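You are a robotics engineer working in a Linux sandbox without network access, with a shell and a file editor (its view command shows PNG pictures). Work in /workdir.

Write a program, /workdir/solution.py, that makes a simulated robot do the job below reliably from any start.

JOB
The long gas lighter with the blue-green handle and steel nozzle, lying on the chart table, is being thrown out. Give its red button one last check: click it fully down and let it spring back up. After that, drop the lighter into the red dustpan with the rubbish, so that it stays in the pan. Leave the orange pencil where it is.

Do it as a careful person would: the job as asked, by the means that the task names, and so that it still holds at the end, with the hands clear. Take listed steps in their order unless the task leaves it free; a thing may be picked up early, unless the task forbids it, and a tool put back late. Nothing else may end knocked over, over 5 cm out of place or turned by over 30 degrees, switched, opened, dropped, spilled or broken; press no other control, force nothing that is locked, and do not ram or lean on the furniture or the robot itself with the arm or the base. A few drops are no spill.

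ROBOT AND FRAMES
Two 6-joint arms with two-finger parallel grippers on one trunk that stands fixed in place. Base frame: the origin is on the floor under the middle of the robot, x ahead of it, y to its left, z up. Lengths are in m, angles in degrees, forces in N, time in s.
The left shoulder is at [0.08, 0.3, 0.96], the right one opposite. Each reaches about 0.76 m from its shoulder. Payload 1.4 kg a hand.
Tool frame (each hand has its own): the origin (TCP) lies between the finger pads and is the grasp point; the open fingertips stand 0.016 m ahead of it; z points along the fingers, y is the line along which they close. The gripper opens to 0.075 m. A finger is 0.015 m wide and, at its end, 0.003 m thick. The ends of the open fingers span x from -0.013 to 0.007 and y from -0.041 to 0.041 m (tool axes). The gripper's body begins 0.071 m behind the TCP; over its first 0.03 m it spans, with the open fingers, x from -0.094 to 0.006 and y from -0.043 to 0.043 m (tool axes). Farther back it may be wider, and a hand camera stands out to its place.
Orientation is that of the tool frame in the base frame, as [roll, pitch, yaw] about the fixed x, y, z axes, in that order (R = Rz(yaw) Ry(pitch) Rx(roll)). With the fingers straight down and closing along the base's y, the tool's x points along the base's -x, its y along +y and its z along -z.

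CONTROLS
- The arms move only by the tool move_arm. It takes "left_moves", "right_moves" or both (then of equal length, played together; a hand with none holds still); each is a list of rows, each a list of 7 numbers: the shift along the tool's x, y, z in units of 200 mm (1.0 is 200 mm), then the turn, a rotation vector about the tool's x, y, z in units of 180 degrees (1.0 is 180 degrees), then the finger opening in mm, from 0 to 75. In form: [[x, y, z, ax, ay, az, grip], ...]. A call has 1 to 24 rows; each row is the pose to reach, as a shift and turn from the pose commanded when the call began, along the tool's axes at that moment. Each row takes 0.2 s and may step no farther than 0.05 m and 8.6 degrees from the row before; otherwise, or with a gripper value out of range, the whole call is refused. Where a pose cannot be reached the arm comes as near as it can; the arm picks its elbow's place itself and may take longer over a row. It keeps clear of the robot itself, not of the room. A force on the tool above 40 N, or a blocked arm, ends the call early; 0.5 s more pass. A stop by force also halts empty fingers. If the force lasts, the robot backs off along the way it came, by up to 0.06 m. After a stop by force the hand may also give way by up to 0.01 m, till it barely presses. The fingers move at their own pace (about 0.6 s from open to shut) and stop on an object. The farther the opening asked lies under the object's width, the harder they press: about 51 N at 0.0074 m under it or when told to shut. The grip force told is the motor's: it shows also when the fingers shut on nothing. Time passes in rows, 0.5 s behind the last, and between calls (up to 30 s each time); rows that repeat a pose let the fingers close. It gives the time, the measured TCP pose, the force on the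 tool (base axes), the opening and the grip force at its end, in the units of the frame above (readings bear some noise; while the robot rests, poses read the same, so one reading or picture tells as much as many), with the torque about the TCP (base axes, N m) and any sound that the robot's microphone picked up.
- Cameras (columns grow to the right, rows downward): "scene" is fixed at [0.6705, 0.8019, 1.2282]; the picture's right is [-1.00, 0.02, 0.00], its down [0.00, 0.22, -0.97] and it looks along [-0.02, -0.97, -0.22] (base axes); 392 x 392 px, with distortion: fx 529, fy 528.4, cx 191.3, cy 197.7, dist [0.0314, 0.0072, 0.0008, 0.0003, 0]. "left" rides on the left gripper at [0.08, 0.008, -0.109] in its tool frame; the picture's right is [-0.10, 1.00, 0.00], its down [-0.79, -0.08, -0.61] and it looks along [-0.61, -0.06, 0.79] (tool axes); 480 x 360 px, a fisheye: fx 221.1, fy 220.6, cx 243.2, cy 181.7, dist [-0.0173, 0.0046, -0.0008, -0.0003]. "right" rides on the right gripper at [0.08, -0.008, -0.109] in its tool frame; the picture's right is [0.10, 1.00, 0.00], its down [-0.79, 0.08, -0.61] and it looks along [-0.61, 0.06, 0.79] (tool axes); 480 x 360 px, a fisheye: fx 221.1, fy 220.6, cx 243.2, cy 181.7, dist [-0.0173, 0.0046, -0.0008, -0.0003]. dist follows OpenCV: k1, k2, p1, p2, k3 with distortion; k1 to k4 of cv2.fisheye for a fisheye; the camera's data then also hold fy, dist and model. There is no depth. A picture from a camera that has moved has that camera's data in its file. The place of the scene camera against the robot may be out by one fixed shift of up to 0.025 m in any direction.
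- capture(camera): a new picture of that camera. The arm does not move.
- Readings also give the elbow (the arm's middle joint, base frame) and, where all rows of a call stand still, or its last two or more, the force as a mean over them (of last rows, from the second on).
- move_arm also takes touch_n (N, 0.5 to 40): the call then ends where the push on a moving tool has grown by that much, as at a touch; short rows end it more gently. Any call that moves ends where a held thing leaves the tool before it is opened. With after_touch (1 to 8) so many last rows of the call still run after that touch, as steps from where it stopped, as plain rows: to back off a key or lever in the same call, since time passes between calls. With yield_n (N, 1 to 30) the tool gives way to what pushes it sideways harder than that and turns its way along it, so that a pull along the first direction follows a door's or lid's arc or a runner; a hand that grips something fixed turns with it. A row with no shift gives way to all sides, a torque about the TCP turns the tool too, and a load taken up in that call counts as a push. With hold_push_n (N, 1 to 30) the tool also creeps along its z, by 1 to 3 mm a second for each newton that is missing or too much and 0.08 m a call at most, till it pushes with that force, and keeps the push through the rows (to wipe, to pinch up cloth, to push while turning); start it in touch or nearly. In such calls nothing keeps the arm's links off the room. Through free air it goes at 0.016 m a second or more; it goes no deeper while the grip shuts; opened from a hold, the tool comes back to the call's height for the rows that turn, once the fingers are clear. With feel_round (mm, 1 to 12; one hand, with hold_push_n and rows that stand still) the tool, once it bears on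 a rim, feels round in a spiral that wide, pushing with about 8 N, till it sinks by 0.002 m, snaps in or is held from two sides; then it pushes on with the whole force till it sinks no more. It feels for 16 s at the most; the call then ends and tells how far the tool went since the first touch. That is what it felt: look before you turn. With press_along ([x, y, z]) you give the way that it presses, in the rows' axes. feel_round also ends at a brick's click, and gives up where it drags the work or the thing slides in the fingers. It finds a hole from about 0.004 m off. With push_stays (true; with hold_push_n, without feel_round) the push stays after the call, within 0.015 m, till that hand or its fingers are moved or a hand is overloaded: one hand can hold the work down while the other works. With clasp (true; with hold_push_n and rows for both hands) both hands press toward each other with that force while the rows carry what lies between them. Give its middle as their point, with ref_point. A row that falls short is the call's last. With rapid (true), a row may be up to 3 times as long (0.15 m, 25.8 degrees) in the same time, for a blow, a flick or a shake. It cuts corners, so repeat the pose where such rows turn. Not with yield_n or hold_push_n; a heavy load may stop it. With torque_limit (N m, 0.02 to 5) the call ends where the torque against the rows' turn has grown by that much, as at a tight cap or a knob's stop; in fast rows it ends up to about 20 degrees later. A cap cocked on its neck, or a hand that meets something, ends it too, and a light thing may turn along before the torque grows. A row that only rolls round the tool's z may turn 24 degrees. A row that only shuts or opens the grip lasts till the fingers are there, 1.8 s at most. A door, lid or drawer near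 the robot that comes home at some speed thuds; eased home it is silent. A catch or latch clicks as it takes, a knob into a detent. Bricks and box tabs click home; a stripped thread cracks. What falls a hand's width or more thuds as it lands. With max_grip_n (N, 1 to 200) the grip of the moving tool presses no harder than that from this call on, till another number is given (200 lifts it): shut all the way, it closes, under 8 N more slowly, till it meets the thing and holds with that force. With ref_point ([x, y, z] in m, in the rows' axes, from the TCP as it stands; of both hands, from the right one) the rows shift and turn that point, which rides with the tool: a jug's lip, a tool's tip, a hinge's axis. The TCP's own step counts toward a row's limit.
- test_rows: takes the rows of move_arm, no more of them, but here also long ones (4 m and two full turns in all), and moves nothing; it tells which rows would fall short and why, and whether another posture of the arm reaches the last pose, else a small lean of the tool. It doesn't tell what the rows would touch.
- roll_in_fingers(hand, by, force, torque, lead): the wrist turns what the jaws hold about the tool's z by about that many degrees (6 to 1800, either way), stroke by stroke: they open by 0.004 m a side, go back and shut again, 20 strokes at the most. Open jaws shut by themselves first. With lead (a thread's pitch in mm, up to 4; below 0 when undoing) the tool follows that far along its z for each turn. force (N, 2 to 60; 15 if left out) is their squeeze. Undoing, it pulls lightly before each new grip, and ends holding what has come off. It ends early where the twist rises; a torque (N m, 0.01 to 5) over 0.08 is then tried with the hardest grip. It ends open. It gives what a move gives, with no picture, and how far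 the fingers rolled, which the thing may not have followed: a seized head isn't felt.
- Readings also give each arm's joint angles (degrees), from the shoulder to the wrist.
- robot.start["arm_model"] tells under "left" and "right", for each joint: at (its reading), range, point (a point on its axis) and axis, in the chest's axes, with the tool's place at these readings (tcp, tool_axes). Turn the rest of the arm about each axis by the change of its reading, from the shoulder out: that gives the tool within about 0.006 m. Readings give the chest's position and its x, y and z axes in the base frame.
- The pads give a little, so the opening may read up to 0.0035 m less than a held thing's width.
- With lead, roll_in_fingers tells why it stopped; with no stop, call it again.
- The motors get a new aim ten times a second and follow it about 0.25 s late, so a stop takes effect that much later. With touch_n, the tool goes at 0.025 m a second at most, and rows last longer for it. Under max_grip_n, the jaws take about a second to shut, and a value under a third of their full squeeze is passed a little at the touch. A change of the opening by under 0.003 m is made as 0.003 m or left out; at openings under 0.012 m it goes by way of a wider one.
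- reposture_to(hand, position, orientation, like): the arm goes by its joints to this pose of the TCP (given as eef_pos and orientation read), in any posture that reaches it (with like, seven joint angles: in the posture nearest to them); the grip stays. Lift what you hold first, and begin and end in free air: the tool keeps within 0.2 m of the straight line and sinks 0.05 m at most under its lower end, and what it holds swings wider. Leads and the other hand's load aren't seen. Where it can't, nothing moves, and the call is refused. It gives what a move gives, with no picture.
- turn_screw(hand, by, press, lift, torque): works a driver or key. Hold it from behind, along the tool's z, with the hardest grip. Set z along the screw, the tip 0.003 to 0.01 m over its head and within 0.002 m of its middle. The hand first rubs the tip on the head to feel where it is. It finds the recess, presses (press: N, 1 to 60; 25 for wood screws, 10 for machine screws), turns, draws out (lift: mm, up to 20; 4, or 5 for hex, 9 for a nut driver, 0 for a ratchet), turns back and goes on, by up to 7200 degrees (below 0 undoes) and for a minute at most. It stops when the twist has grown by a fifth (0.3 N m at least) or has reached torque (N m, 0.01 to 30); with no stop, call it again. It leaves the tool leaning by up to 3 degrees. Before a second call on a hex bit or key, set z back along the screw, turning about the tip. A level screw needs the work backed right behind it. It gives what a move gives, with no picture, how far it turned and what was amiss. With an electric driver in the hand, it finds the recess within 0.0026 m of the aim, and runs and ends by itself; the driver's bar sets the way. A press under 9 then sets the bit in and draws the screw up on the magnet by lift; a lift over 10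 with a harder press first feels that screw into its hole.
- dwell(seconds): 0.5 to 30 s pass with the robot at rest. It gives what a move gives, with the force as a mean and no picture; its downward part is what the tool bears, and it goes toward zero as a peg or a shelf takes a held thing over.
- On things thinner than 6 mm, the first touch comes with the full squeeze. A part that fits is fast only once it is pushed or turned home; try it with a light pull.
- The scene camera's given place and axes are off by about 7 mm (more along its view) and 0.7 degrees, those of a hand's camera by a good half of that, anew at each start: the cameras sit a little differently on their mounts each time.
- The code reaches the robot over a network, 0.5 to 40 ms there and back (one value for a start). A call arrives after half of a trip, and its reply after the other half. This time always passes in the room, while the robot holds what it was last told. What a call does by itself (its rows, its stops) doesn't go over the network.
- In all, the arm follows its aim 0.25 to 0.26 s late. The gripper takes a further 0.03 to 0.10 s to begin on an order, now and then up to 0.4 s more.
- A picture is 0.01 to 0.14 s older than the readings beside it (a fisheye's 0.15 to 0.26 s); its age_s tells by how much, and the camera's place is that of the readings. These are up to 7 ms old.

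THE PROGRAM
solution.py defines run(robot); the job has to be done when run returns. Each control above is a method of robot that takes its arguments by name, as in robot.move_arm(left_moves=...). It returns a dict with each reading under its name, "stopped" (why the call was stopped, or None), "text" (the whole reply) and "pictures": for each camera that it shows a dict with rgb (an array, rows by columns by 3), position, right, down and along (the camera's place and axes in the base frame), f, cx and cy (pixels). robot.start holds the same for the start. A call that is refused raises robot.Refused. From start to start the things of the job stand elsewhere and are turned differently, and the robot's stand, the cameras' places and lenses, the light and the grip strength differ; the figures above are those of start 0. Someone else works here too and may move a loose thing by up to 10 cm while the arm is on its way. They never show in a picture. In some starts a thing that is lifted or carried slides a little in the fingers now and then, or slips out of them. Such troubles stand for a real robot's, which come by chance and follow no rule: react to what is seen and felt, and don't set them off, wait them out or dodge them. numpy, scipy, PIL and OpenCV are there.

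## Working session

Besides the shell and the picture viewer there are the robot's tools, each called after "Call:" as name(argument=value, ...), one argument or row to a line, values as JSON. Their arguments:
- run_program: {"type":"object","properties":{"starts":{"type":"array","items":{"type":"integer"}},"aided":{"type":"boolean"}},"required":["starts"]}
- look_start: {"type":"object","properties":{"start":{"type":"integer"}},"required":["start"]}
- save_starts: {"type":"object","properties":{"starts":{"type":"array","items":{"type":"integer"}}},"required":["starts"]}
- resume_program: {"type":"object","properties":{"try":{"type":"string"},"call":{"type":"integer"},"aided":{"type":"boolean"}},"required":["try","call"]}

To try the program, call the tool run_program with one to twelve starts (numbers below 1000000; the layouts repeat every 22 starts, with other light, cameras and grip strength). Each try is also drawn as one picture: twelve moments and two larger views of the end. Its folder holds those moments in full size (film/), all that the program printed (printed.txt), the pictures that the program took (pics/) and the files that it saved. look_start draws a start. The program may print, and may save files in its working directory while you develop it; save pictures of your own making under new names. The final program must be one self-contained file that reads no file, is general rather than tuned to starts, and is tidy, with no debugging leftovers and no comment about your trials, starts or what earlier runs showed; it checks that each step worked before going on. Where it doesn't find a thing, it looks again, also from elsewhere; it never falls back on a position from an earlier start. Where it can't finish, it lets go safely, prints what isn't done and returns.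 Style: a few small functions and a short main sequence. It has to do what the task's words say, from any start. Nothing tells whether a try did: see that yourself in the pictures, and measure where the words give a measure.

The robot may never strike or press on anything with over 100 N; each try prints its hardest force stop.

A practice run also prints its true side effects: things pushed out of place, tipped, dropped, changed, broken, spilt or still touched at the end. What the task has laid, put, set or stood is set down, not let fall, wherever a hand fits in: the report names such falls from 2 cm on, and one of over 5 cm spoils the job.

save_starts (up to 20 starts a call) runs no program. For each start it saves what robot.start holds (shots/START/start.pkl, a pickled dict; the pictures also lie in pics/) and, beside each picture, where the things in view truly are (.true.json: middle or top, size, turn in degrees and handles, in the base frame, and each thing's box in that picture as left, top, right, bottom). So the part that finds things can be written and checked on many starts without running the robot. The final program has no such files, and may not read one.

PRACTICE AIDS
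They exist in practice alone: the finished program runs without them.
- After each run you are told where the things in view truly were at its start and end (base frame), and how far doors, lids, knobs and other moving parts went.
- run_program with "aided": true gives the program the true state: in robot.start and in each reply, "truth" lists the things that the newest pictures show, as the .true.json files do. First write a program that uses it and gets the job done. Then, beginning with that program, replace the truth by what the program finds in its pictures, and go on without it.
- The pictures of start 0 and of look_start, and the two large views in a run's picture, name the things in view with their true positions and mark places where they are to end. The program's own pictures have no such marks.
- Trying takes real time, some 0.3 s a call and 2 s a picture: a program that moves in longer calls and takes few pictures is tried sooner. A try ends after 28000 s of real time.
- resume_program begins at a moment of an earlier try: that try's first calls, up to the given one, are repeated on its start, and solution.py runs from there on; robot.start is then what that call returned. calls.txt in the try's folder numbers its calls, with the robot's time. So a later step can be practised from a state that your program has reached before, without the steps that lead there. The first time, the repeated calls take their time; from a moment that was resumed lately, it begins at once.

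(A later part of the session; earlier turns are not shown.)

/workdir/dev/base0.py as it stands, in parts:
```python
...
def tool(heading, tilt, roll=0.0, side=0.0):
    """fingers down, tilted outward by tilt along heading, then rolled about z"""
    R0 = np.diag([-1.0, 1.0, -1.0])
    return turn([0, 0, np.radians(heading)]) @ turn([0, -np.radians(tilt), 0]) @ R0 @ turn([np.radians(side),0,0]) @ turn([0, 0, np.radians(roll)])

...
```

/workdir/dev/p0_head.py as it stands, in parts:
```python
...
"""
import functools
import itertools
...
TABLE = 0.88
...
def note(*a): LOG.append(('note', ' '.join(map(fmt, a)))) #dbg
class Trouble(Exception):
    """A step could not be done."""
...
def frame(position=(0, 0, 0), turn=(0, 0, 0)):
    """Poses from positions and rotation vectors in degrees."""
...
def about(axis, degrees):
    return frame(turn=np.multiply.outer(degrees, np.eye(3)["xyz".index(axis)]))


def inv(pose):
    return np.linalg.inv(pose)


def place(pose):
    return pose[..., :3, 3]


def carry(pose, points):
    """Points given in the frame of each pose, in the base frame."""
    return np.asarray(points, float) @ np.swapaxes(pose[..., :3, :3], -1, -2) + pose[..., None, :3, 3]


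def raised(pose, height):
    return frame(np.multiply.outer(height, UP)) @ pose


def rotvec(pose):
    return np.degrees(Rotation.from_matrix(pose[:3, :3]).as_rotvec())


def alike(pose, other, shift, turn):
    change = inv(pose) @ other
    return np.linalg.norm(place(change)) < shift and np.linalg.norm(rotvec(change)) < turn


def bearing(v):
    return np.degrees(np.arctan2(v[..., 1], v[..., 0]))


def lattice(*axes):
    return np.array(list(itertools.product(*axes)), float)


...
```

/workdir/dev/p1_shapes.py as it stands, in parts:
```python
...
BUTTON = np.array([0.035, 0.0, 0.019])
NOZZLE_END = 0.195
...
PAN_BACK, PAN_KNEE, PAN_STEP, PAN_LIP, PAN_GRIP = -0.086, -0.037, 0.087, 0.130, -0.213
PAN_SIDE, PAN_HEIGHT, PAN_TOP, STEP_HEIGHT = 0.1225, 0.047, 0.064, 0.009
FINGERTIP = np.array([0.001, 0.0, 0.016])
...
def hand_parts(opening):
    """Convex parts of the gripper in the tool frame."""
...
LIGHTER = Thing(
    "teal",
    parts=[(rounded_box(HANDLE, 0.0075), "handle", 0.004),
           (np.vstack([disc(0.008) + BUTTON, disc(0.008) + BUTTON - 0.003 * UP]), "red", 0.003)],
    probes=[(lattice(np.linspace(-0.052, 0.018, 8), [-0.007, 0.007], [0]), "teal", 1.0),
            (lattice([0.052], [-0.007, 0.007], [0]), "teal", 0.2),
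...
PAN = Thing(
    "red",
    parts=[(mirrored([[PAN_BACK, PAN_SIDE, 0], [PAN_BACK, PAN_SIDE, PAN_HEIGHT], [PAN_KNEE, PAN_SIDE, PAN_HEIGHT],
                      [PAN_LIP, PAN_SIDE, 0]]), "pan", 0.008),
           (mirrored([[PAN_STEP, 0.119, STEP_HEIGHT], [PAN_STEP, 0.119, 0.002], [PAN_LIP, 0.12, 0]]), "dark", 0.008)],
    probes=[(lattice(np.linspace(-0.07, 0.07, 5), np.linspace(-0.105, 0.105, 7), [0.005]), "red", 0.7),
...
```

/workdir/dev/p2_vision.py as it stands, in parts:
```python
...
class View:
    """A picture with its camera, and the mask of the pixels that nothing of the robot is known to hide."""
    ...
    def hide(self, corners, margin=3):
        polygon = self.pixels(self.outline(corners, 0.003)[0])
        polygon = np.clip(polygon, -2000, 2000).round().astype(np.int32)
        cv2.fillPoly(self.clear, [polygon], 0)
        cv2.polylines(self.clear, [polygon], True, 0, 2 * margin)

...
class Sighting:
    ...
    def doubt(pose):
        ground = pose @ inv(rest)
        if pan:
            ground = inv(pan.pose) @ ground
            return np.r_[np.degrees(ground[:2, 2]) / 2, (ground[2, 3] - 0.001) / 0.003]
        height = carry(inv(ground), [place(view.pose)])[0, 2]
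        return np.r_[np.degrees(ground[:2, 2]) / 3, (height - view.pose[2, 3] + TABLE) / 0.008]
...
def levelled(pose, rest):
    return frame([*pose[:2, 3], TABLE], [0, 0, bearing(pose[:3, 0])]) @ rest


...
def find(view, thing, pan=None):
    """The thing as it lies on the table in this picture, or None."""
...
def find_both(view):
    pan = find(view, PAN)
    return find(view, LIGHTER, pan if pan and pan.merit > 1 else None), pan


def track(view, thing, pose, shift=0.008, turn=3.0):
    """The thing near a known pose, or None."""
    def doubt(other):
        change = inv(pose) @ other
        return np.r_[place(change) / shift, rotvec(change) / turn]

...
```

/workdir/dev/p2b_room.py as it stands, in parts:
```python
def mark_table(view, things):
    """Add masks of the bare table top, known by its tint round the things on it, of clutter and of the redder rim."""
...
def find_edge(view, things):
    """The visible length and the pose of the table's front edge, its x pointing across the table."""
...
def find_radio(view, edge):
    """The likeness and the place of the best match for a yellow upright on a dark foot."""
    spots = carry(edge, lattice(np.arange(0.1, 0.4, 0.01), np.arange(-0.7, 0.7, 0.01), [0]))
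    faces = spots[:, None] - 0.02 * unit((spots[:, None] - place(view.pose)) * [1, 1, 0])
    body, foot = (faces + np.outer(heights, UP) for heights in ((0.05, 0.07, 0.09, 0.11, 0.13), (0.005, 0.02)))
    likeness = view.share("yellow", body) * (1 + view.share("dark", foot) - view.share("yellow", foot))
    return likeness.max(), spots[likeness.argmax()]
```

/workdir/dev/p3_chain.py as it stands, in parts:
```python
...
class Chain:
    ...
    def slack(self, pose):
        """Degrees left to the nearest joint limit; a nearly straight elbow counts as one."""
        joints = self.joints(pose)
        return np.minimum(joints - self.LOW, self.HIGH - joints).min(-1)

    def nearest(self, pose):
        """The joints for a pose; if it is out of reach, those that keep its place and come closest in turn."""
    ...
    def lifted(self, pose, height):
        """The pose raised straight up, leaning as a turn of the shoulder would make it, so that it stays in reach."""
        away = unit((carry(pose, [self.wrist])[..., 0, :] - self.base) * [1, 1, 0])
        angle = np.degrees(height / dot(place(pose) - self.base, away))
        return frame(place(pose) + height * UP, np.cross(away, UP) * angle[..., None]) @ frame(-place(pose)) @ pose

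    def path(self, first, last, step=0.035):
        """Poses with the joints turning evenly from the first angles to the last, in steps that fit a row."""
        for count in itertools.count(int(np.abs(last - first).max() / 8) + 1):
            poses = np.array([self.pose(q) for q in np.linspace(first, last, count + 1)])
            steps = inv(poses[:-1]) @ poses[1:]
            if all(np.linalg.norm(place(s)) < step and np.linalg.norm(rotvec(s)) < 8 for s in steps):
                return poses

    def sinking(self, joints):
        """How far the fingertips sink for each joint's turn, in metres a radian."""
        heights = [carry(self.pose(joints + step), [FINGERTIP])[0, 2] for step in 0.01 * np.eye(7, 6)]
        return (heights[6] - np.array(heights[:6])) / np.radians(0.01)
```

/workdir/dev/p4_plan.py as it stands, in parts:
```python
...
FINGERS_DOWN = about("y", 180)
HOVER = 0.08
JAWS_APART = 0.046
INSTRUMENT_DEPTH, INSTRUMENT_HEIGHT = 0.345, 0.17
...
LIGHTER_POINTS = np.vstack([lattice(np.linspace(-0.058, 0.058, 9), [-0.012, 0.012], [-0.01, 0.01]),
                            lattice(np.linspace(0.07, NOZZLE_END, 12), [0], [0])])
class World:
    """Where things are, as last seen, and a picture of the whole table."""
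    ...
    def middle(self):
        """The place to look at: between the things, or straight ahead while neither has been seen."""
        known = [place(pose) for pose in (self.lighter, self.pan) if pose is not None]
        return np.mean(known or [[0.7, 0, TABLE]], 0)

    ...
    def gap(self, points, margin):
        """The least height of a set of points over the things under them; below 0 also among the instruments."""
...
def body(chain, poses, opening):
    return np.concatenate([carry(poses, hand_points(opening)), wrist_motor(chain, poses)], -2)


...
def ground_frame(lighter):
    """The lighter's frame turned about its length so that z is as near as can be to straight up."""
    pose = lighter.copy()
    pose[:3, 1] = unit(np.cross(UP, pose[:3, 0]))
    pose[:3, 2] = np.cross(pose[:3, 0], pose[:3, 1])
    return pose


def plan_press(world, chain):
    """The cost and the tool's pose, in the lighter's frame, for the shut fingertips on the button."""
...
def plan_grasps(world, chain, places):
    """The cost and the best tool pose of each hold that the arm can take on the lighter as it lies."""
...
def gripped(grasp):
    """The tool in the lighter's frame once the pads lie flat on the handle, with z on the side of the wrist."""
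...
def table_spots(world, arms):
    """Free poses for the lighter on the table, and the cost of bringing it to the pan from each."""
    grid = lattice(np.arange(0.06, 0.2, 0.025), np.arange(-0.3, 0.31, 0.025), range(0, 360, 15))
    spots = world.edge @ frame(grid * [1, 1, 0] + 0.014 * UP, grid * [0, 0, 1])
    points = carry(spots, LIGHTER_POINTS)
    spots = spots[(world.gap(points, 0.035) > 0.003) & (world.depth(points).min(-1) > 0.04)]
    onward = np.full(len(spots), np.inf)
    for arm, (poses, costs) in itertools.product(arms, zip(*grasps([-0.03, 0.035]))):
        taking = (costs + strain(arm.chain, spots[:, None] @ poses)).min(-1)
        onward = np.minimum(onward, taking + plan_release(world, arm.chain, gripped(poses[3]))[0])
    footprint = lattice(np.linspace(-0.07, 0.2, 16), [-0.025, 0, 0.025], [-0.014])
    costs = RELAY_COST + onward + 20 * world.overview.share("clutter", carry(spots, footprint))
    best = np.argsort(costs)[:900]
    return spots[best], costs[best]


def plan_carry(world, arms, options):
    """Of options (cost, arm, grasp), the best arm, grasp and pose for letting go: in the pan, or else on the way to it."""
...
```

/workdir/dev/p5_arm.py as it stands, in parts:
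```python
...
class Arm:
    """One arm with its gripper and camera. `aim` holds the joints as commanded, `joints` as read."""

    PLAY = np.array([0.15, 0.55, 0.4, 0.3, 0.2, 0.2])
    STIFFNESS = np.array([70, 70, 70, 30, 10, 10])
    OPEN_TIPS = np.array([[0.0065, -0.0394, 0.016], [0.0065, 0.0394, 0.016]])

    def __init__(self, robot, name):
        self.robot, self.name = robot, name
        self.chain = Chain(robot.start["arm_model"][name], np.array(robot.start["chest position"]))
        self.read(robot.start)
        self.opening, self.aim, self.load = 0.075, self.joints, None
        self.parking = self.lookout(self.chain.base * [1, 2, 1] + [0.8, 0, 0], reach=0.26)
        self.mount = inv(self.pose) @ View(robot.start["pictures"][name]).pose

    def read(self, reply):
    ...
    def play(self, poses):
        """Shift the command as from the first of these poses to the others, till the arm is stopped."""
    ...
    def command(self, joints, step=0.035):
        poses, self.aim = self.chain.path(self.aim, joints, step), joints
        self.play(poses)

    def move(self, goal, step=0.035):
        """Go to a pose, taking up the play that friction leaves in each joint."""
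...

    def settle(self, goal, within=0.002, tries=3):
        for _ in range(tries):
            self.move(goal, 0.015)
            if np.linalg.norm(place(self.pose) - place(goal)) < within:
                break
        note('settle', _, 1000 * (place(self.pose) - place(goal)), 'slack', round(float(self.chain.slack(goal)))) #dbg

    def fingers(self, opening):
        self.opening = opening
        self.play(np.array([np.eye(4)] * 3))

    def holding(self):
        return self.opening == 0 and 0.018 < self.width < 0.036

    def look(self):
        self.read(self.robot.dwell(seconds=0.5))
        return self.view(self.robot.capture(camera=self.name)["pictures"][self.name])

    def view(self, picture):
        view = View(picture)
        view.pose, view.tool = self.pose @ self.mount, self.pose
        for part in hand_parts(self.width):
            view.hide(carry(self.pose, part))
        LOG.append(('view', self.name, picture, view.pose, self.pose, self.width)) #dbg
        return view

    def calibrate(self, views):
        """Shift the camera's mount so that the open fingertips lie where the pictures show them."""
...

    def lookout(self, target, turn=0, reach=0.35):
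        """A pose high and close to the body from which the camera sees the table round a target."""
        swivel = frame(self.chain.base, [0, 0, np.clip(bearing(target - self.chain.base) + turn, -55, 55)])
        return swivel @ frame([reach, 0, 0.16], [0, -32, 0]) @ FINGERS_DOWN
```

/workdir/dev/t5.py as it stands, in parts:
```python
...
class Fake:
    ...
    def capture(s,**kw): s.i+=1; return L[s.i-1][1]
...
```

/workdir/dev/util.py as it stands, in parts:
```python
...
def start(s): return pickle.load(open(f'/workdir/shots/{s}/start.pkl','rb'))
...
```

```bash
cd /workdir/dev && sed -i 's/zip(\*grasps(\[-0.03, 0.035\]))/zip(*grasps(GRIP_PLACES))/; s/^JAWS_APART = 0.046/JAWS_APART, JAWS_OPEN = 0.046, 0.075\nGRIP_PLACES = (-0.03, 0.005, 0.035)/' p4_plan.py && python - <<'EOF'
s=open('/workdir/dev/p5_arm.py').read()
s=s.replace("self.opening, self.aim, self.load = 0.075, self.joints, None","self.opening, self.aim, self.held = JAWS_OPEN, self.joints, None")
s=s.replace('''    """One arm with its gripper and camera. `aim` holds the joints as commanded, `joints` as read."""''',
'''    """One arm. `aim` holds its joints as commanded, `joints` as read; `held` is the tool in the held lighter's frame."""''')
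a=s.index('    def settle'); b=s.index('    def fingers')
s=s[:a]+'''    def settle(self, goal, within=0.002):
        """Go gently to a pose and correct what is left."""
        for _ in range(3):
            self.move(goal, 0.015)
            error = np.linalg.norm(place(self.pose) - place(goal))
            note('settle', _, 1000 * (place(self.pose) - place(goal)), 'slack', round(float(self.chain.slack(goal))), self.force) #dbg
            if error > 0.014:
                raise Trouble(f"the {self.name} hand is held up")
            if error < within:
                break

    def rise(self, height):
        self.move(self.chain.lifted(self.pose, height), 0.015)

'''+s[b:]
s=s.replace('''        self.opening = opening
        self.play(np.array([np.eye(4)] * 3))
''','''        if opening != self.opening:
            self.opening = opening
            self.play(np.array([np.eye(4)] * 3))
''')
a=s.index('    def lookout')
s=s[:a]+'''    def lookout(self, target, turn=0, reach=0.35):
        """A pose high and close to the body from which the camera sees the table round a target, or to one side of it."""
        swivel = frame(self.chain.base, [0, 0, np.clip(bearing(target - self.chain.base), -45, 45)])
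        pose = swivel @ frame([reach, 0, 0.16], [0, -32, 0]) @ FINGERS_DOWN
        wrist = frame(carry(pose, [self.chain.wrist])[0])
        return wrist @ about("z", turn) @ inv(wrist) @ pose

    def outline(self, poses):
        """Points of the hand and of what it holds, at these poses of the tool."""
        points = body(self.chain, poses, self.opening)
        return np.concatenate([points, carry(poses @ inv(self.held), LIGHTER_POINTS)], -2) if self.holding() else points


'''
s=s.replace('''        for part in hand_parts(self.width):
            view.hide(carry(self.pose, part))
''','''        for part in hand_parts(self.width):
            view.hide(carry(self.pose, part))
''')
open('/workdir/dev/p5_arm.py','w').write(s)
EOF
cat > p6_survey.py <<'EOF'
# ---------------------------------------------------------------- getting about

def routes(arm, goal):
    """Ways to a pose as lists of joint angles: level ones at several heights, then ones with a detour."""
    chain = arm.chain
    for detour, level in itertools.product(range(3), TABLE + PAN_TOP + np.array([0.016, 0.04, 0.07, 0.11])):
        first, last = (chain.nearest(chain.lifted(pose, max(level - arm.outline(pose)[:, 2].min(), 0)))
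                       for pose in (arm.pose, goal))
        if not detour:
            yield [first, last]
        elif arm.holding():
            yield [first, np.r_[first[:5], last[5]] if detour == 1 else np.r_[last[:5], first[5]], last]
        else:
            yield [first, chain.nearest(arm.lookout(place(arm.pose if detour == 1 else goal))), last]


def travel(arm, world, goal):
    """Go to a pose by the first way that keeps the hand and its load above the pan and clear of the rest."""
    tried = []
    for stops in routes(arm, goal):
        points = arm.outline(np.vstack([arm.chain.path(first, last) for first, last in zip(stops, stops[1:])]))
        tried.append((min(world.gap(points, 0.015).min(), points[..., 2].min() - TABLE - PAN_TOP), stops))
        if tried[-1][0] > 0.01:
            break
    room, stops = max(tried, key=lambda route: route[0])
    note('travel', arm.name, len(tried), 1000 * room, arm.chain.nearest(goal)) #dbg
    for stop in [arm.chain.pose(joints) for joints in stops] + [goal]:
        if not alike(arm.pose, stop, 0.006, 2):
            arm.move(stop)


def make_room(arm, arms, world):
    """Park the other arm, unless it holds the lighter."""
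    for other in arms:
        if other is not arm and not other.holding() and not alike(other.pose, other.parking, 0.04, 10):
            travel(other, world, other.parking)


def overviews(arms, world):
    """Pictures of the table from one place after another. A hand that holds the lighter stays over the table."""
    for arm in filter(Arm.holding, arms):
        yield look_past_load(arm)
        travel(arm, world, raised(arm.chain.lifted(arm.pose, 0.1), -0.05))
        yield look_past_load(arm)
    for turn in (0, 35, -35):
        for arm in sorted(arms, key=lambda arm: np.linalg.norm(arm.chain.base - world.middle())):
            if not arm.holding():
                make_room(arm, arms, world)
                travel(arm, world, arm.lookout(world.middle(), turn))
                arm.fingers(JAWS_OPEN)
                yield arm.look()
    make_room(None, arms, world)
    yield View(arms[0].robot.capture(camera="scene")["pictures"]["scene"])


def findings(view, world):
    """What a picture shows, as names with merits and values; a merit over 1 is beyond doubt."""
    lighter, pan = find_both(view)
    together = 0.3 * bool(lighter and pan and min(lighter.merit, pan.merit) > 1)
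    sightings = {name: sighting for name, sighting in (("lighter", lighter), ("pan", pan)) if sighting}
    for name, sighting in sightings.items():
        yield name, sighting.merit + together, sighting.level
    if sightings and view.fisheye:
        things = [sighting.level for sighting in sightings.values()]
        mark_table(view, things)
        length, edge = find_edge(view, things)
        likeness, radio = find_radio(view, edge)
        note('room', length, 1000 * place(edge) @ edge[:3, 0], bearing(edge[:3, 0]), 'radio', likeness, 1000 * radio) #dbg
        if length > 0.08:
            yield "edge", length / 0.2, edge
        if length > 0.08 and likeness > 1.2:
            yield "radio", likeness / 1.4, radio
        if lighter:
            view.hide(carry(lighter.pose, LIGHTER_POINTS), 9)
            yield "overview", lighter.merit + together, view


def survey(arms, world, needs, views=()):
    """Look from more and more places till the things needed have been seen well."""
    merits = dict.fromkeys(needs, 0)
    for batch in itertools.chain([views], ([view] for view in overviews(arms, world))):
        for name, merit, value in itertools.chain(*(findings(view, world) for view in batch)):
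            if merit > merits.get(name, np.inf):
                merits[name] = merit
                setattr(world, name, value)
        if min(merits.values()) > 1:
            break
    if world.radio is None:
        merits.pop("radio", None)
    if min(merits.values()) == 0:
        raise Trouble(f"the {min(merits, key=merits.get)} is nowhere to be seen")


def get_ready(arms, world):
    """Raise the hands, set their cameras right and take in the table."""
    scene = View(arms[0].robot.start["pictures"]["scene"])
    world.lighter, world.pan = (sighting and sighting.level for sighting in find_both(scene))
    views = []
    for arm in arms:
        first = arm.view(arm.robot.start["pictures"][arm.name])
        arm.move(raised(arm.pose, 0.06))
        arm.move(arm.lookout(world.middle()))
        views.append(arm.look())
        arm.calibrate([views[-1], first])
        views[-1].pose = arm.pose @ arm.mount
        arm.move(arm.parking)
    survey(arms, world, ("lighter", "pan", "edge", "radio", "overview"), views)


def line_up(arms, world, planner):
    """Bring a hand over the lighter, planning anew till it lies where the plan has it."""
    for _ in range(4):
        arm, offset, opening = planner(arms, world)
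        planned = world.lighter
        make_room(arm, arms, world)
        arm.fingers(opening)
        travel(arm, world, arm.chain.lifted(planned @ offset, HOVER))
        lighter, pan = find_both(arm.look())
        if not lighter:
            break
        world.lighter = lighter.level
        if pan and pan.merit > 0.9:
            world.pan = pan.level
        if alike(planned, world.lighter, 0.02, 7):
            return arm, offset, lighter.pose
    raise Trouble("the lighter is not where it was")


def descend(arm, lighter, offset, heights):
    """Come down towards a pose in the lighter's frame, getting right above it at each height."""
    for height in heights:
        for _ in range(3):
            arm.settle(arm.chain.lifted(lighter @ offset, height))
            sighting = track(arm.look(), LIGHTER, lighter)
            if not sighting:
                raise Trouble("the lighter has moved")
            lighter = sighting.pose
            note('tip', height, 1000 * carry(inv(lighter) @ arm.pose, [FINGERTIP])[0], 'want', 1000 * carry(offset, [FINGERTIP])[0]) #dbg
            if np.hypot(*place(arm.pose - lighter @ offset)[:2]) < 0.004:
                break
    return lighter


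EOF
cat > p7_job.py <<'EOF'
# ---------------------------------------------------------------- the click

PRESS_FORCE = 32


def upright(lighter):
    return lighter[2, 2] > 0.8


def choose_press(arms, world):
    """The shut fingertips on the button or, if the lighter lies on its side, the open fingers round it."""
    if upright(world.lighter):
        plans = [(*plan_press(world, arm.chain), arm, 0) for arm in arms]
    else:
        plans = [(cost, inv(world.lighter) @ ground_frame(world.lighter) @ grasp, arm, JAWS_APART)
                 for arm in arms for cost, grasp in plan_grasps(world, arm.chain, BUTTON[:1])]
    cost, offset, arm, opening = min(plans, key=lambda plan: plan[0], default=[None] * 4)
    if offset is None:
        raise Trouble("the button is out of reach")
    note('PRESS plan', arm.name, cost, 'tilt', np.degrees(np.arccos(-offset[2, 2])), 'yaw', bearing(-offset[:3, 0])) #dbg
    return arm, offset, opening


def bear_down(arm):
    """Press straight down with rising force, by bending each joint as such a force would. True if it got there."""
    rest, bend = arm.aim, np.degrees(arm.chain.sinking(arm.joints) / arm.STIFFNESS)
    newtons = 0
    while newtons < 60 and arm.force[2] < PRESS_FORCE and not arm.stopped:
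        newtons += np.clip(PRESS_FORCE + 1 - arm.force[2], 2, 7)
        arm.command(rest + newtons * bend, 0.008)
        note('bear', newtons, arm.force, 1000 * place(arm.pose)) #dbg
    return newtons < 60


def on_button(arm, offset):
    """Whether the picture shows the fingertips on the button."""
    sighting = track(arm.look(), LIGHTER, arm.pose @ inv(offset), 0.008, 5.0)
    note('ON BUTTON', sighting and 1000 * (carry(inv(sighting.pose) @ arm.pose, [FINGERTIP])[0] - BUTTON)) #dbg
    return sighting and np.hypot(*(carry(inv(sighting.pose) @ arm.pose, [FINGERTIP])[0] - BUTTON)[:2]) < 0.011


def press(arm, lighter, offset):
    arm.settle(arm.chain.lifted(lighter @ offset, 0.016))
    arm.move(raised(lighter @ offset, -0.003), 0.005)
    note('CONTACT', 1000 * (carry(inv(lighter) @ arm.pose, [FINGERTIP])[0] - carry(offset, [FINGERTIP])[0]), arm.force) #dbg
    rest = arm.aim
    pressed = bear_down(arm) and on_button(arm, offset)
    arm.command(rest, 0.015)
    return pressed


def pinch(arm, lighter, offset):
    arm.settle(lighter @ offset)
    arm.fingers(0)
    pressed = arm.holding() and track(arm.look(), LIGHTER, lighter)
    arm.fingers(JAWS_APART)
    return pressed


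def click(arms, world):
    arm, offset, lighter = line_up(arms, world, choose_press)
    lighter = descend(arm, lighter, offset, (0.035, 0.016))
    pressed = (press if upright(world.lighter) else pinch)(arm, lighter, offset)
    arm.rise(0.02)
    arm.rise(HOVER - 0.02)
    if not pressed:
        raise Trouble("the button did not go down")


# ---------------------------------------------------------------- the disposal

def choose_grasp(arms, world):
    """The grasp that is best together with the way of letting go that it leads to; never one on the button."""
    places = GRIP_PLACES if upright(world.lighter) else (-0.03, -0.005)
    options = [(cost, arm, grasp) for arm in arms for cost, grasp in plan_grasps(world, arm.chain, places)]
    arm, grasp, _ = plan_carry(world, arms, options)
    return arm, inv(world.lighter) @ ground_frame(world.lighter) @ grasp, JAWS_APART


def look_past_load(arm):
    """Measure how the lighter sits in the fingers, and give the picture with the lighter masked out."""
    view, hinge = arm.look(), frame([0, 0, 0.005])
    if not arm.holding():
        raise Trouble("the lighter is not in the fingers")
    starts = (arm.pose @ hinge @ about("y", pitch) @ inv(arm.held @ hinge) for pitch in (0, -20, 20))
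    sightings = list(filter(None, (track(view, LIGHTER, pose, 0.008, 5.0) for pose in starts)))
    if sightings:
        arm.held = inv(max(sightings, key=lambda sighting: sighting.match).pose) @ arm.pose
    view.hide(carry(arm.pose @ inv(arm.held), LIGHTER.parts[0][0]))
    note('hold', arm.width * 1000, 1000 * place(gripped(arm.held)), rotvec(gripped(arm.held) @ inv(FINGERS_DOWN))) #dbg
    return view


def pick_up(arms, world):
    arm, offset, lighter = line_up(arms, world, choose_grasp)
    lighter = descend(arm, lighter, offset, (0.035, 0.012))
    arm.settle(lighter @ offset)
    arm.held = inv(lighter) @ arm.pose
    note('before grip', 1000 * place(arm.held), 1000 * place(offset), arm.force) #dbg
    arm.fingers(0)
    if not arm.holding():
        arm.fingers(JAWS_APART)
        raise Trouble("the fingers missed the handle")
    arm.rise(0.04)
    look_past_load(arm)
    return arm


def in_pan(pan, lighter):
    """Whether the handle lies over the pan's floor and the nozzle is not far out."""
    x, y, _ = carry(inv(pan) @ lighter, lattice([-0.045, 0.068, NOZZLE_END], [0], [0])).T
    note('in pan', 1000 * x, 1000 * y) #dbg
    outside = np.max([PAN_BACK - x, x - [PAN_LIP, PAN_STEP, PAN_LIP], np.abs(y) - PAN_SIDE], 0)
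    return (outside < [0, 0, 0.04]).all()


def line_up_release(arm, arms, world):
    """Carry the lighter over its place, planning anew if it has slid or the pan stands elsewhere. Gives the tool's goal."""
    for _ in range(4):
        hold, planned = gripped(arm.held), world.pan
        goal = plan_carry(world, arms, [(0, arm, hold)])[2]
        travel(arm, world, arm.chain.lifted(goal, HOVER))
        view = look_past_load(arm)
        if in_pan(planned, goal @ inv(hold)):
            sightings = list(filter(None, (track(view, PAN, planned, 0.02, 4.0), find(view, PAN))))
            if not sightings:
                raise Trouble("the pan is not where it was")
            pan = max(sightings, key=lambda sighting: sighting.match * sighting.seen).pose
            world.pan, goal = levelled(pan, frame()), pan @ inv(planned) @ goal
        if alike(hold, gripped(arm.held), 0.008, 8) and alike(planned, world.pan, 0.02, 7):
            return goal
    raise Trouble("the lighter does not keep still over the pan")


def release(arm, goal):
    arm.settle(arm.chain.lifted(goal, 0.02), 0.005)
    arm.settle(goal, 0.005)
    arm.robot.capture(camera='scene') #dbg
    arm.fingers(JAWS_APART)
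    arm.robot.capture(camera='scene') #dbg
    arm.move(arm.chain.lifted(arm.pose @ frame([0, 0, -0.03]), 0.02), 0.01)
    arm.rise(HOVER - 0.02)


def throw_out(arms, world):
    """Move the lighter till it is seen lying in the pan; it may be set down on the way for a better grasp."""
    for _ in range(5):
        holder = next(filter(Arm.holding, arms), None)
        if not holder and in_pan(world.pan, world.lighter):
            return
        holder = holder or pick_up(arms, world)
        release(holder, line_up_release(holder, arms, world))
        survey(arms, world, ("lighter", "pan", "overview"))
    raise Trouble("the lighter does not come to lie in the pan")


# ---------------------------------------------------------------- the job

def back_off(arms):
    for arm in arms:
        height = arm.pose[2, 3] - TABLE
        if height < HOVER:
            arm.rise(HOVER + 0.02 - height)


def attempt(step, arms, world, tries):
    """Do a step; after any trouble, back off, take a new look at the table and begin the step again."""
    for count in range(1, tries + 1):
        try:
            if count > 1:
                back_off(arms)
                survey(arms, world, ["pan"] if any(map(Arm.holding, arms)) else ["lighter", "pan", "overview"])
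            return step(arms, world)
        except Trouble as trouble: #dbg
            note('TROUBLE', trouble) #dbg
            if count == tries: #dbg
                raise #dbg
        except Trouble:
            if count == tries:
                raise


def let_go(arms, world):
    """Set down what is held on whatever lies under it, and take the hands away."""
    for arm in filter(Arm.holding, arms):
        arm.command(arm.chain.nearest(raised(arm.pose, -max(world.gap(arm.outline(arm.pose), 0.005), 0))), 0.01)
        arm.fingers(JAWS_APART)
    with contextlib.suppress(Trouble):
        back_off(arms)


def run(robot):
    arms, world = [Arm(robot, name) for name in ("left", "right")], World()
    to_do = ["click the lighter's button", "drop the lighter into the dustpan"]
    try:
        get_ready(arms, world)
        attempt(click, arms, world, 5)
        to_do.pop(0)
        attempt(throw_out, arms, world, 8)
    except (Trouble, robot.Refused) as trouble:
        print(f"Not done: {'; '.join(to_do)}. Reason: {trouble}.")
        let_go(arms, world)
EOF
sed -i 's/^import functools/import contextlib\nimport functools/' p0_head.py
cat > build.sh <<'EOF'
#!/bin/bash
cd /workdir/dev
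P="p0_head.py p1_shapes.py p2_vision.py p2b_room.py p3_chain.py p4_plan.py p5_arm.py p6_survey.py p7_job.py"
if [ "$1" = final ]; then cat $P | grep -v '#dbg$' > ../solution.py; else cat $P p9_debug.py $2 > ../solution.py; fi
python -m py_compile ../solution.py && wc -l ../solution.py
EOF
cat > load.py.new <<'EOF'
import time
for _f in "p0_head.py p1_shapes.py p2_vision.py p2b_room.py p3_chain.py p4_plan.py p5_arm.py p6_survey.py p7_job.py".split(): exec(compile(open('/workdir/dev/'+_f).read(),_f,'exec'))
EOF
tail -n +3 load.py >> load.py.new && mv load.py.new load.py && ./build.sh && python -m pyflakes ../solution.py; git add -A >/dev/null; git -c user.name=a -c user.email=a@b commit -qm wip; N=2 python t21.py 008
```

```text
1216 ../solution.py
008_start1 1 l n2 edge 0.48 30mm -2deg | radio 1.16 [ 42. -86.]
008_start1 3 r n2 edge 0.50 19mm 2deg | radio 2.00 [30. 27.]
008_start2 1 l n2 edge 0.52 40mm 6deg | radio 0.80 [  75. -277.]
008_start2 3 r n2 edge 0.54 14mm -2deg | radio 1.58 [-1. 34.]
008_start3 1 l n1 edge 0.55 -8mm -1deg | radio 1.60 [-15.  41.]
008_start3 3 r n1 edge 0.48 7mm 1deg | radio 0.00 [-161.   13.]
008_start4 1 l n2 edge 0.58 8mm -8deg | radio 1.87 [-71.  47.]
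008_start4 3 r n2 edge 0.56 -23mm -2deg | radio 2.00 [-87.   9.]

008_start6 1 l n2 edge 0.44 17mm 0deg | radio 1.46 [ 25. -53.]
008_start6 3 r n2 edge 0.44 -6mm 8deg | radio 2.00 [38. 16.]
python3.13: No module named pyflakes
bash: git: command not found
bash: git: command not found
```

```bash
cd /workdir/dev && sed -i 's/spots\[:, None\] - 0.02 \* unit/spots[:, None] - 0.03 * unit/' p2b_room.py && ./build.sh
```

```text
1216 ../solution.py
```

Call:
run_program(
  starts=[2,3,5,6,8,11],
  aided=true,
)

```text
start 2: the program ran to its end; ended at 210 s after 152 calls; force stops 0; side effects: none; picture: runs/009_start2/film.png
truly, at the start (base frame, m): lighter button middle [0.465, 0.147, 0.909], slid to -0.0 (shut 0.0, open 0.003); long gas lighter middle [0.46, 0.179, 0.892], turned 98.0 degrees; dustpan middle [0.71, -0.128, 0.912], turned 88.0 degrees; pilot book door latch middle [0.405, -0.208, 0.84], turned to 0.0 degrees (shut 0.0, open 90.0); portable radio middle [0.65, -0.35, 1.015], turned -90.0 degrees; top navigation drawer middle [0.581, 0.06, 0.724], slid to 0.0 (shut 0.0, open 0.336); chart pencil middle [0.71, 0.23, 0.884], turned -90.0 degrees; harbour chart middle [0.6, 0.59, 0.88], its own corners [[0.439, 0.792, 0.88], [0.461, 0.372, 0.88], [0.761, 0.388, 0.881], [0.739, 0.808, 0.88]], 100% lying open; top chart drawer middle [0.578, 0.58, 0.743], slid to 0.0 (shut 0.0, open 0.336); pilot book door middle [0.421, -0.289, 0.476], turned to 0.0 degrees (shut 0.0, open 105.0)
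truly, at the end (base frame, m): lighter button middle [0.704, -0.081, 0.913], slid to -0.0 (shut 0.0, open 0.003); long gas lighter middle [0.726, -0.057, 0.896], turned 46.0 degrees; dustpan middle [0.71, -0.128, 0.912], turned 88.0 degrees; pilot book door latch middle [0.405, -0.208, 0.84], turned to 0.0 degrees (shut 0.0, open 90.0); portable radio middle [0.65, -0.35, 1.015], turned -90.0 degrees
truly, parts that move: lighter button slides from 0 (shut) to 3 (open) mm: -0 at the start, -0 to 3 on the way, -0 at the end; pilot book door latch turns from 0 (shut) to 90 (open) degrees: 0 at the start, 0 to 0 on the way, 0 at the end; top navigation drawer slides from 0 (shut) to 336 (open) mm: 0 at the start, 0 to 0 on the way, 0 at the end; top chart drawer slides from 0 (shut) to 336 (open) mm: 0 at the start, 0 to 0 on the way, 0 at the end; pilot book door turns from 0 (shut) to 105 (open) degrees: 0 at the start, 0 to 0 on the way, 0 at the end; plotter mark button slides from 0 (shut) to 3 (open) mm: -0 at the start, -0 to -0 on the way, -0 at the end; plotter power button slides from 0 (shut) to 3 (open) mm: -0 at the start, -0 to -0 on the way, -0 at the end; plotter clear button slides from 0 (shut) to 3 (open) mm: -0 at the start, -0 to -0 on the way, -0 at the end
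cpu 42

start 3: the program ran to its end; ended at 116 s after 91 calls; force stops 0; side effects: none; picture: runs/009_start3/film.png
truly, at the start (base frame, m): lighter button middle [0.598, -0.224, 0.909], slid to -0.0 (shut 0.0, open 0.003); long gas lighter middle [0.611, -0.253, 0.892], turned -66.0 degrees; dustpan middle [0.566, -0.569, 0.912], turned -135.0 degrees; pilot book door latch middle [0.21, -0.434, 0.84], turned to 0.0 degrees (shut 0.0, open 90.0); top navigation drawer middle [0.524, -0.368, 0.724], slid to 0.0 (shut 0.0, open 0.336); third navigation drawer middle [0.524, -0.368, 0.543], slid to 0.0 (shut 0.0, open 0.336)
truly, at the end (base frame, m): lighter button middle [0.517, -0.6, 0.913], slid to -0.0 (shut 0.0, open 0.003); long gas lighter middle [0.518, -0.633, 0.896], turned -87.0 degrees; dustpan middle [0.566, -0.569, 0.912], turned -135.0 degrees; plotter clear button middle [0.66, -0.532, 1.15], slid to -0.0 (shut 0.0, open 0.003); plotter mark button middle [0.713, -0.479, 1.15], slid to -0.0 (shut 0.0, open 0.003); anchor watch knob middle [0.58, -0.606, 1.28], turned to 0.0 degrees (shut 0.0, open 150.0); plotter power button middle [0.766, -0.426, 1.15], slid to -0.0 (shut 0.0, open 0.003); echo sounder switch middle [0.46, -0.721, 1.199], turned to -24.0 degrees (shut -24.0, open 24.0); portable radio middle [0.283, -0.707, 1.015], turned -135.0 degrees; top navigation drawer middle [0.524, -0.368, 0.724], slid to 0.0 (shut 0.0, open 0.336); shoal depth knob middle [0.384, -0.802, 1.195], turned to 0.0 degrees (shut 0.0, open 150.0)
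truly, parts that move: lighter button slides from 0 (shut) to 3 (open) mm: -0 at the start, -0 to 3 on the way, -0 at the end; pilot book door latch turns from 0 (shut) to 90 (open) degrees: 0 at the start, 0 to 0 on the way, 0 at the end; top navigation drawer slides from 0 (shut) to 336 (open) mm: 0 at the start, 0 to 0 on the way, 0 at the end; third navigation drawer slides from 0 (shut) to 336 (open) mm: 0 at the start, 0 to 0 on the way, 0 at the end; plotter clear button slides from 0 (shut) to 3 (open) mm: -0 at the start, -0 to -0 on the way, -0 at the end; plotter mark button slides from 0 (shut) to 3 (open) mm: -0 at the start, -0 to -0 on the way, -0 at the end; plotter power button slides from 0 (shut) to 3 (open) mm: -0 at the start, -0 to -0 on the way, -0 at the end; echo sounder switch turns from -24 (shut) to 24 (open) degrees: -24 at the start, -24 to -24 on the way, -24 at the end
cpu 13

start 5: the program ran to its end; ended at 142 s after 113 calls; force stops 0; side effects: none; picture: runs/009_start5/film.png
truly, at the start (base frame, m): lighter button middle [0.361, 0.616, 0.909], slid to -0.0 (shut 0.0, open 0.003); long gas lighter middle [0.343, 0.589, 0.892], turned -123.0 degrees; dustpan middle [0.576, 0.488, 0.912], turned 62.0 degrees; top navigation drawer middle [0.404, 0.488, 0.724], slid to 0.0 (shut 0.0, open 0.336); harbour chart middle [0.042, 0.877, 0.88], its own corners [[-0.214, 0.906, 0.88], [0.098, 0.625, 0.88], [0.299, 0.848, 0.881], [-0.013, 1.129, 0.88]], 100% lying open; chart pencil middle [0.446, 0.771, 0.884], turned -45.0 degrees; plotter power button middle [0.462, 0.73, 1.15], slid to -0.0 (shut 0.0, open 0.003); plotter mark button middle [0.515, 0.677, 1.15], slid to -0.0 (shut 0.0, open 0.003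)
truly, at the end (base frame, m): lighter button middle [0.596, 0.567, 0.914], slid to -0.0 (shut 0.0, open 0.003); long gas lighter middle [0.61, 0.539, 0.896], turned -63.0 degrees; dustpan middle [0.576, 0.489, 0.912], turned 62.0 degrees; plotter mark button middle [0.515, 0.677, 1.15], slid to -0.0 (shut 0.0, open 0.003); plotter power button middle [0.462, 0.73, 1.15], slid to -0.0 (shut 0.0, open 0.003); plotter clear button middle [0.568, 0.624, 1.15], slid to -0.0 (shut 0.0, open 0.003); anchor watch knob middle [0.641, 0.545, 1.28], turned to 0.0 degrees (shut 0.0, open 150.0); chart pencil middle [0.446, 0.771, 0.884], turned -45.0 degrees; print button middle [0.342, 0.851, 1.285], slid to -0.0 (shut 0.0, open 0.003); top navigation drawer middle [0.404, 0.488, 0.724], slid to 0.0 (shut 0.0, open 0.336); echo sounder switch middle [0.757, 0.424, 1.199], turned to -24.0 degrees (shut -24.0, open 24.0)
truly, parts that move: lighter button slides from 0 (shut) to 3 (open) mm: -0 at the start, -0 to 3 on the way, -0 at the end; top navigation drawer slides from 0 (shut) to 336 (open) mm: 0 at the start, 0 to 0 on the way, 0 at the end; plotter power button slides from 0 (shut) to 3 (open) mm: -0 at the start, -0 to -0 on the way, -0 at the end; plotter mark button slides from 0 (shut) to 3 (open) mm: -0 at the start, -0 to -0 on the way, -0 at the end; plotter clear button slides from 0 (shut) to 3 (open) mm: -0 at the start, -0 to -0 on the way, -0 at the end; anchor watch knob turns from 0 (shut) to 150 (open) degrees: 0 at the start, 0 to 0 on the way, 0 at the end; echo sounder switch turns from -24 (shut) to 24 (open) degrees: -24 at the start, -24 to -24 on the way, -24 at the end; pilot book door latch turns from 0 (shut) to 90 (open) degrees: 0 at the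 start, 0 to 0 on the way, 0 at the end
cpu 15

start 6: the program ran to its end; ended at 100 s after 80 calls; force stops 0; side effects: none; picture: runs/009_start6/film.png
truly, at the start (base frame, m): lighter button middle [0.446, 0.097, 0.909], slid to -0.0 (shut 0.0, open 0.003); long gas lighter middle [0.444, 0.065, 0.892], turned -93.0 degrees; dustpan middle [0.705, -0.064, 0.912], turned -94.0 degrees; pilot book door latch middle [0.405, -0.208, 0.84], turned to 0.0 degrees (shut 0.0, open 90.0); portable radio middle [0.65, -0.35, 1.015], turned -90.0 degrees; top navigation drawer middle [0.581, 0.06, 0.724], slid to 0.0 (shut 0.0, open 0.336); chart pencil middle [0.706, 0.23, 0.884], turned -90.0 degrees; harbour chart middle [0.6, 0.59, 0.88], its own corners [[0.439, 0.792, 0.88], [0.461, 0.372, 0.88], [0.761, 0.388, 0.881], [0.739, 0.808, 0.88]], 100% lying open; top chart drawer middle [0.578, 0.58, 0.743], slid to 0.0 (shut 0.0, open 0.336); pilot book door middle [0.421, -0.289, 0.476], turned to 0.0 degrees (shut 0.0, open 105.0)
truly, at the end (base frame, m): lighter button middle [0.731, -0.157, 0.913], slid to -0.0 (shut 0.0, open 0.003); long gas lighter middle [0.705, -0.177, 0.896], turned -142.0 degrees; dustpan middle [0.704, -0.064, 0.912], turned -94.0 degrees; pilot book door latch middle [0.405, -0.208, 0.84], turned to 0.0 degrees (shut 0.0, open 90.0); portable radio middle [0.65, -0.35, 1.015], turned -90.0 degrees; chart pencil middle [0.706, 0.23, 0.884], turned -90.0 degrees; plotter mark button middle [0.793, 0.115, 1.15], slid to -0.0 (shut 0.0, open 0.003); plotter power button middle [0.793, 0.19, 1.15], slid to -0.0 (shut 0.0, open 0.003); plotter clear button middle [0.793, 0.04, 1.15], slid to -0.0 (shut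 0.0, open 0.003)
truly, parts that move: lighter button slides from 0 (shut) to 3 (open) mm: -0 at the start, -0 to 3 on the way, -0 at the end; pilot book door latch turns from 0 (shut) to 90 (open) degrees: 0 at the start, 0 to 0 on the way, 0 at the end; top navigation drawer slides from 0 (shut) to 336 (open) mm: 0 at the start, 0 to 0 on the way, 0 at the end; top chart drawer slides from 0 (shut) to 336 (open) mm: 0 at the start, 0 to 0 on the way, 0 at the end; pilot book door turns from 0 (shut) to 105 (open) degrees: 0 at the start, 0 to 0 on the way, 0 at the end; plotter mark button slides from 0 (shut) to 3 (open) mm: -0 at the start, -0 to -0 on the way, -0 at the end; plotter power button slides from 0 (shut) to 3 (open) mm: -0 at the start, -0 to -0 on the way, -0 at the end; plotter clear button slides from 0 (shut) to 3 (open) mm: -0 at the start, -0 to -0 on the way, -0 at the end
cpu 11

start 8: the program ran to its end; ended at 433 s after 241 calls; force stops 0; side effects: none; picture: runs/009_start8/film.png
truly, at the start (base frame, m): long gas lighter middle [0.544, 0.278, 0.892], turned 169.0 degrees; dustpan middle [0.676, -0.059, 0.912], turned -31.0 degrees; pilot book door latch middle [0.455, -0.208, 0.84], turned to 0.0 degrees (shut 0.0, open 90.0); portable radio middle [0.7, -0.35, 1.015], turned -90.0 degrees; top navigation drawer middle [0.631, 0.06, 0.724], slid to 0.0 (shut 0.0, open 0.336); harbour chart middle [0.65, 0.59, 0.88], its own corners [[0.489, 0.792, 0.88], [0.511, 0.372, 0.88], [0.811, 0.388, 0.881], [0.789, 0.808, 0.88]], 100% lying open; top chart drawer middle [0.628, 0.58, 0.743], slid to 0.0 (shut 0.0, open 0.336); chart pencil middle [0.799, 0.23, 0.884], turned -90.0 degrees; pilot book door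 middle [0.471, -0.289, 0.476], turned to 0.0 degrees (shut 0.0, open 105.0)
truly, at the end (base frame, m): long gas lighter middle [0.756, -0.111, 0.898], turned 14.0 degrees; dustpan middle [0.676, -0.059, 0.912], turned -31.0 degrees; pilot book door latch middle [0.455, -0.208, 0.84], turned to 0.0 degrees (shut 0.0, open 90.0); portable radio middle [0.7, -0.35, 1.015], turned -90.0 degrees; echo sounder switch middle [0.835, -0.235, 1.199], turned to -24.0 degrees (shut -24.0, open 24.0)
truly, parts that move: pilot book door latch turns from 0 (shut) to 90 (open) degrees: 0 at the start, 0 to 0 on the way, 0 at the end; top navigation drawer slides from 0 (shut) to 336 (open) mm: 0 at the start, 0 to 0 on the way, 0 at the end; top chart drawer slides from 0 (shut) to 336 (open) mm: 0 at the start, 0 to 0 on the way, 0 at the end; pilot book door turns from 0 (shut) to 105 (open) degrees: 0 at the start, 0 to 0 on the way, 0 at the end; lighter button slides from 0 (shut) to 3 (open) mm: -0 at the start, -0 to 3 on the way, -0 at the end; plotter power button slides from 0 (shut) to 3 (open) mm: -0 at the start, -0 to -0 on the way, -0 at the end; plotter mark button slides from 0 (shut) to 3 (open) mm: -0 at the start, -0 to -0 on the way, -0 at the end; plotter clear button slides from 0 (shut) to 3 (open) mm: -0 at the start, -0 to -0 on the way, -0 at the end
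cpu 155

start 11: the program ran to its end; ended at 180 s after 139 calls; force stops 0; side effects: none; picture: runs/009_start11/film.png
truly, at the start (base frame, m): lighter button middle [0.517, 0.272, 0.909], slid to -0.0 (shut 0.0, open 0.003); long gas lighter middle [0.486, 0.282, 0.892], turned 163.0 degrees; dustpan middle [0.699, -0.052, 0.912], turned -90.0 degrees; pilot book door latch middle [0.405, -0.208, 0.84], turned to 0.0 degrees (shut 0.0, open 90.0); portable radio middle [0.65, -0.35, 1.015], turned -90.0 degrees; top navigation drawer middle [0.581, 0.06, 0.724], slid to 0.0 (shut 0.0, open 0.336); harbour chart middle [0.6, 0.59, 0.88], its own corners [[0.439, 0.792, 0.88], [0.461, 0.372, 0.88], [0.761, 0.388, 0.881], [0.739, 0.808, 0.88]], 100% lying open; top chart drawer middle [0.578, 0.58, 0.743], slid to 0.0 (shut 0.0, open 0.336); pilot book door middle [0.421, -0.289, 0.476], turned to 0.0 degrees (shut 0.0, open 105.0); chart pencil middle [0.742, 0.23, 0.884], turned -90.0 degrees
truly, at the end (base frame, m): lighter button middle [0.687, -0.111, 0.898], slid to -0.0 (shut 0.0, open 0.003); long gas lighter middle [0.723, -0.117, 0.898], turned -36.0 degrees; dustpan middle [0.699, -0.052, 0.912], turned -90.0 degrees; pilot book door latch middle [0.405, -0.208, 0.84], turned to 0.0 degrees (shut 0.0, open 90.0); portable radio middle [0.65, -0.35, 1.015], turned -90.0 degrees; echo sounder switch middle [0.785, -0.235, 1.199], turned to -24.0 degrees (shut -24.0, open 24.0); harbour chart middle [0.6, 0.59, 0.88], its own corners [[0.439, 0.792, 0.88], [0.461, 0.372, 0.88], [0.761, 0.388, 0.881], [0.739, 0.808, 0.88]], 100% lying open
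truly, parts that move: lighter button slides from 0 (shut) to 3 (open) mm: -0 at the start, -0 to 3 on the way, -0 at the end; pilot book door latch turns from 0 (shut) to 90 (open) degrees: 0 at the start, 0 to 0 on the way, 0 at the end; top navigation drawer slides from 0 (shut) to 336 (open) mm: 0 at the start, 0 to 0 on the way, 0 at the end; top chart drawer slides from 0 (shut) to 336 (open) mm: 0 at the start, 0 to 0 on the way, 0 at the end; pilot book door turns from 0 (shut) to 105 (open) degrees: 0 at the start, 0 to 0 on the way, 0 at the end; print button slides from 0 (shut) to 3 (open) mm: -0 at the start, -0 to -0 on the way, -0 at the end; plotter power button slides from 0 (shut) to 3 (open) mm: -0 at the start, -0 to -0 on the way, -0 at the end; plotter mark button slides from 0 (shut) to 3 (open) mm: -0 at the start, -0 to -0 on the way, -0 at the end
cpu 41
```

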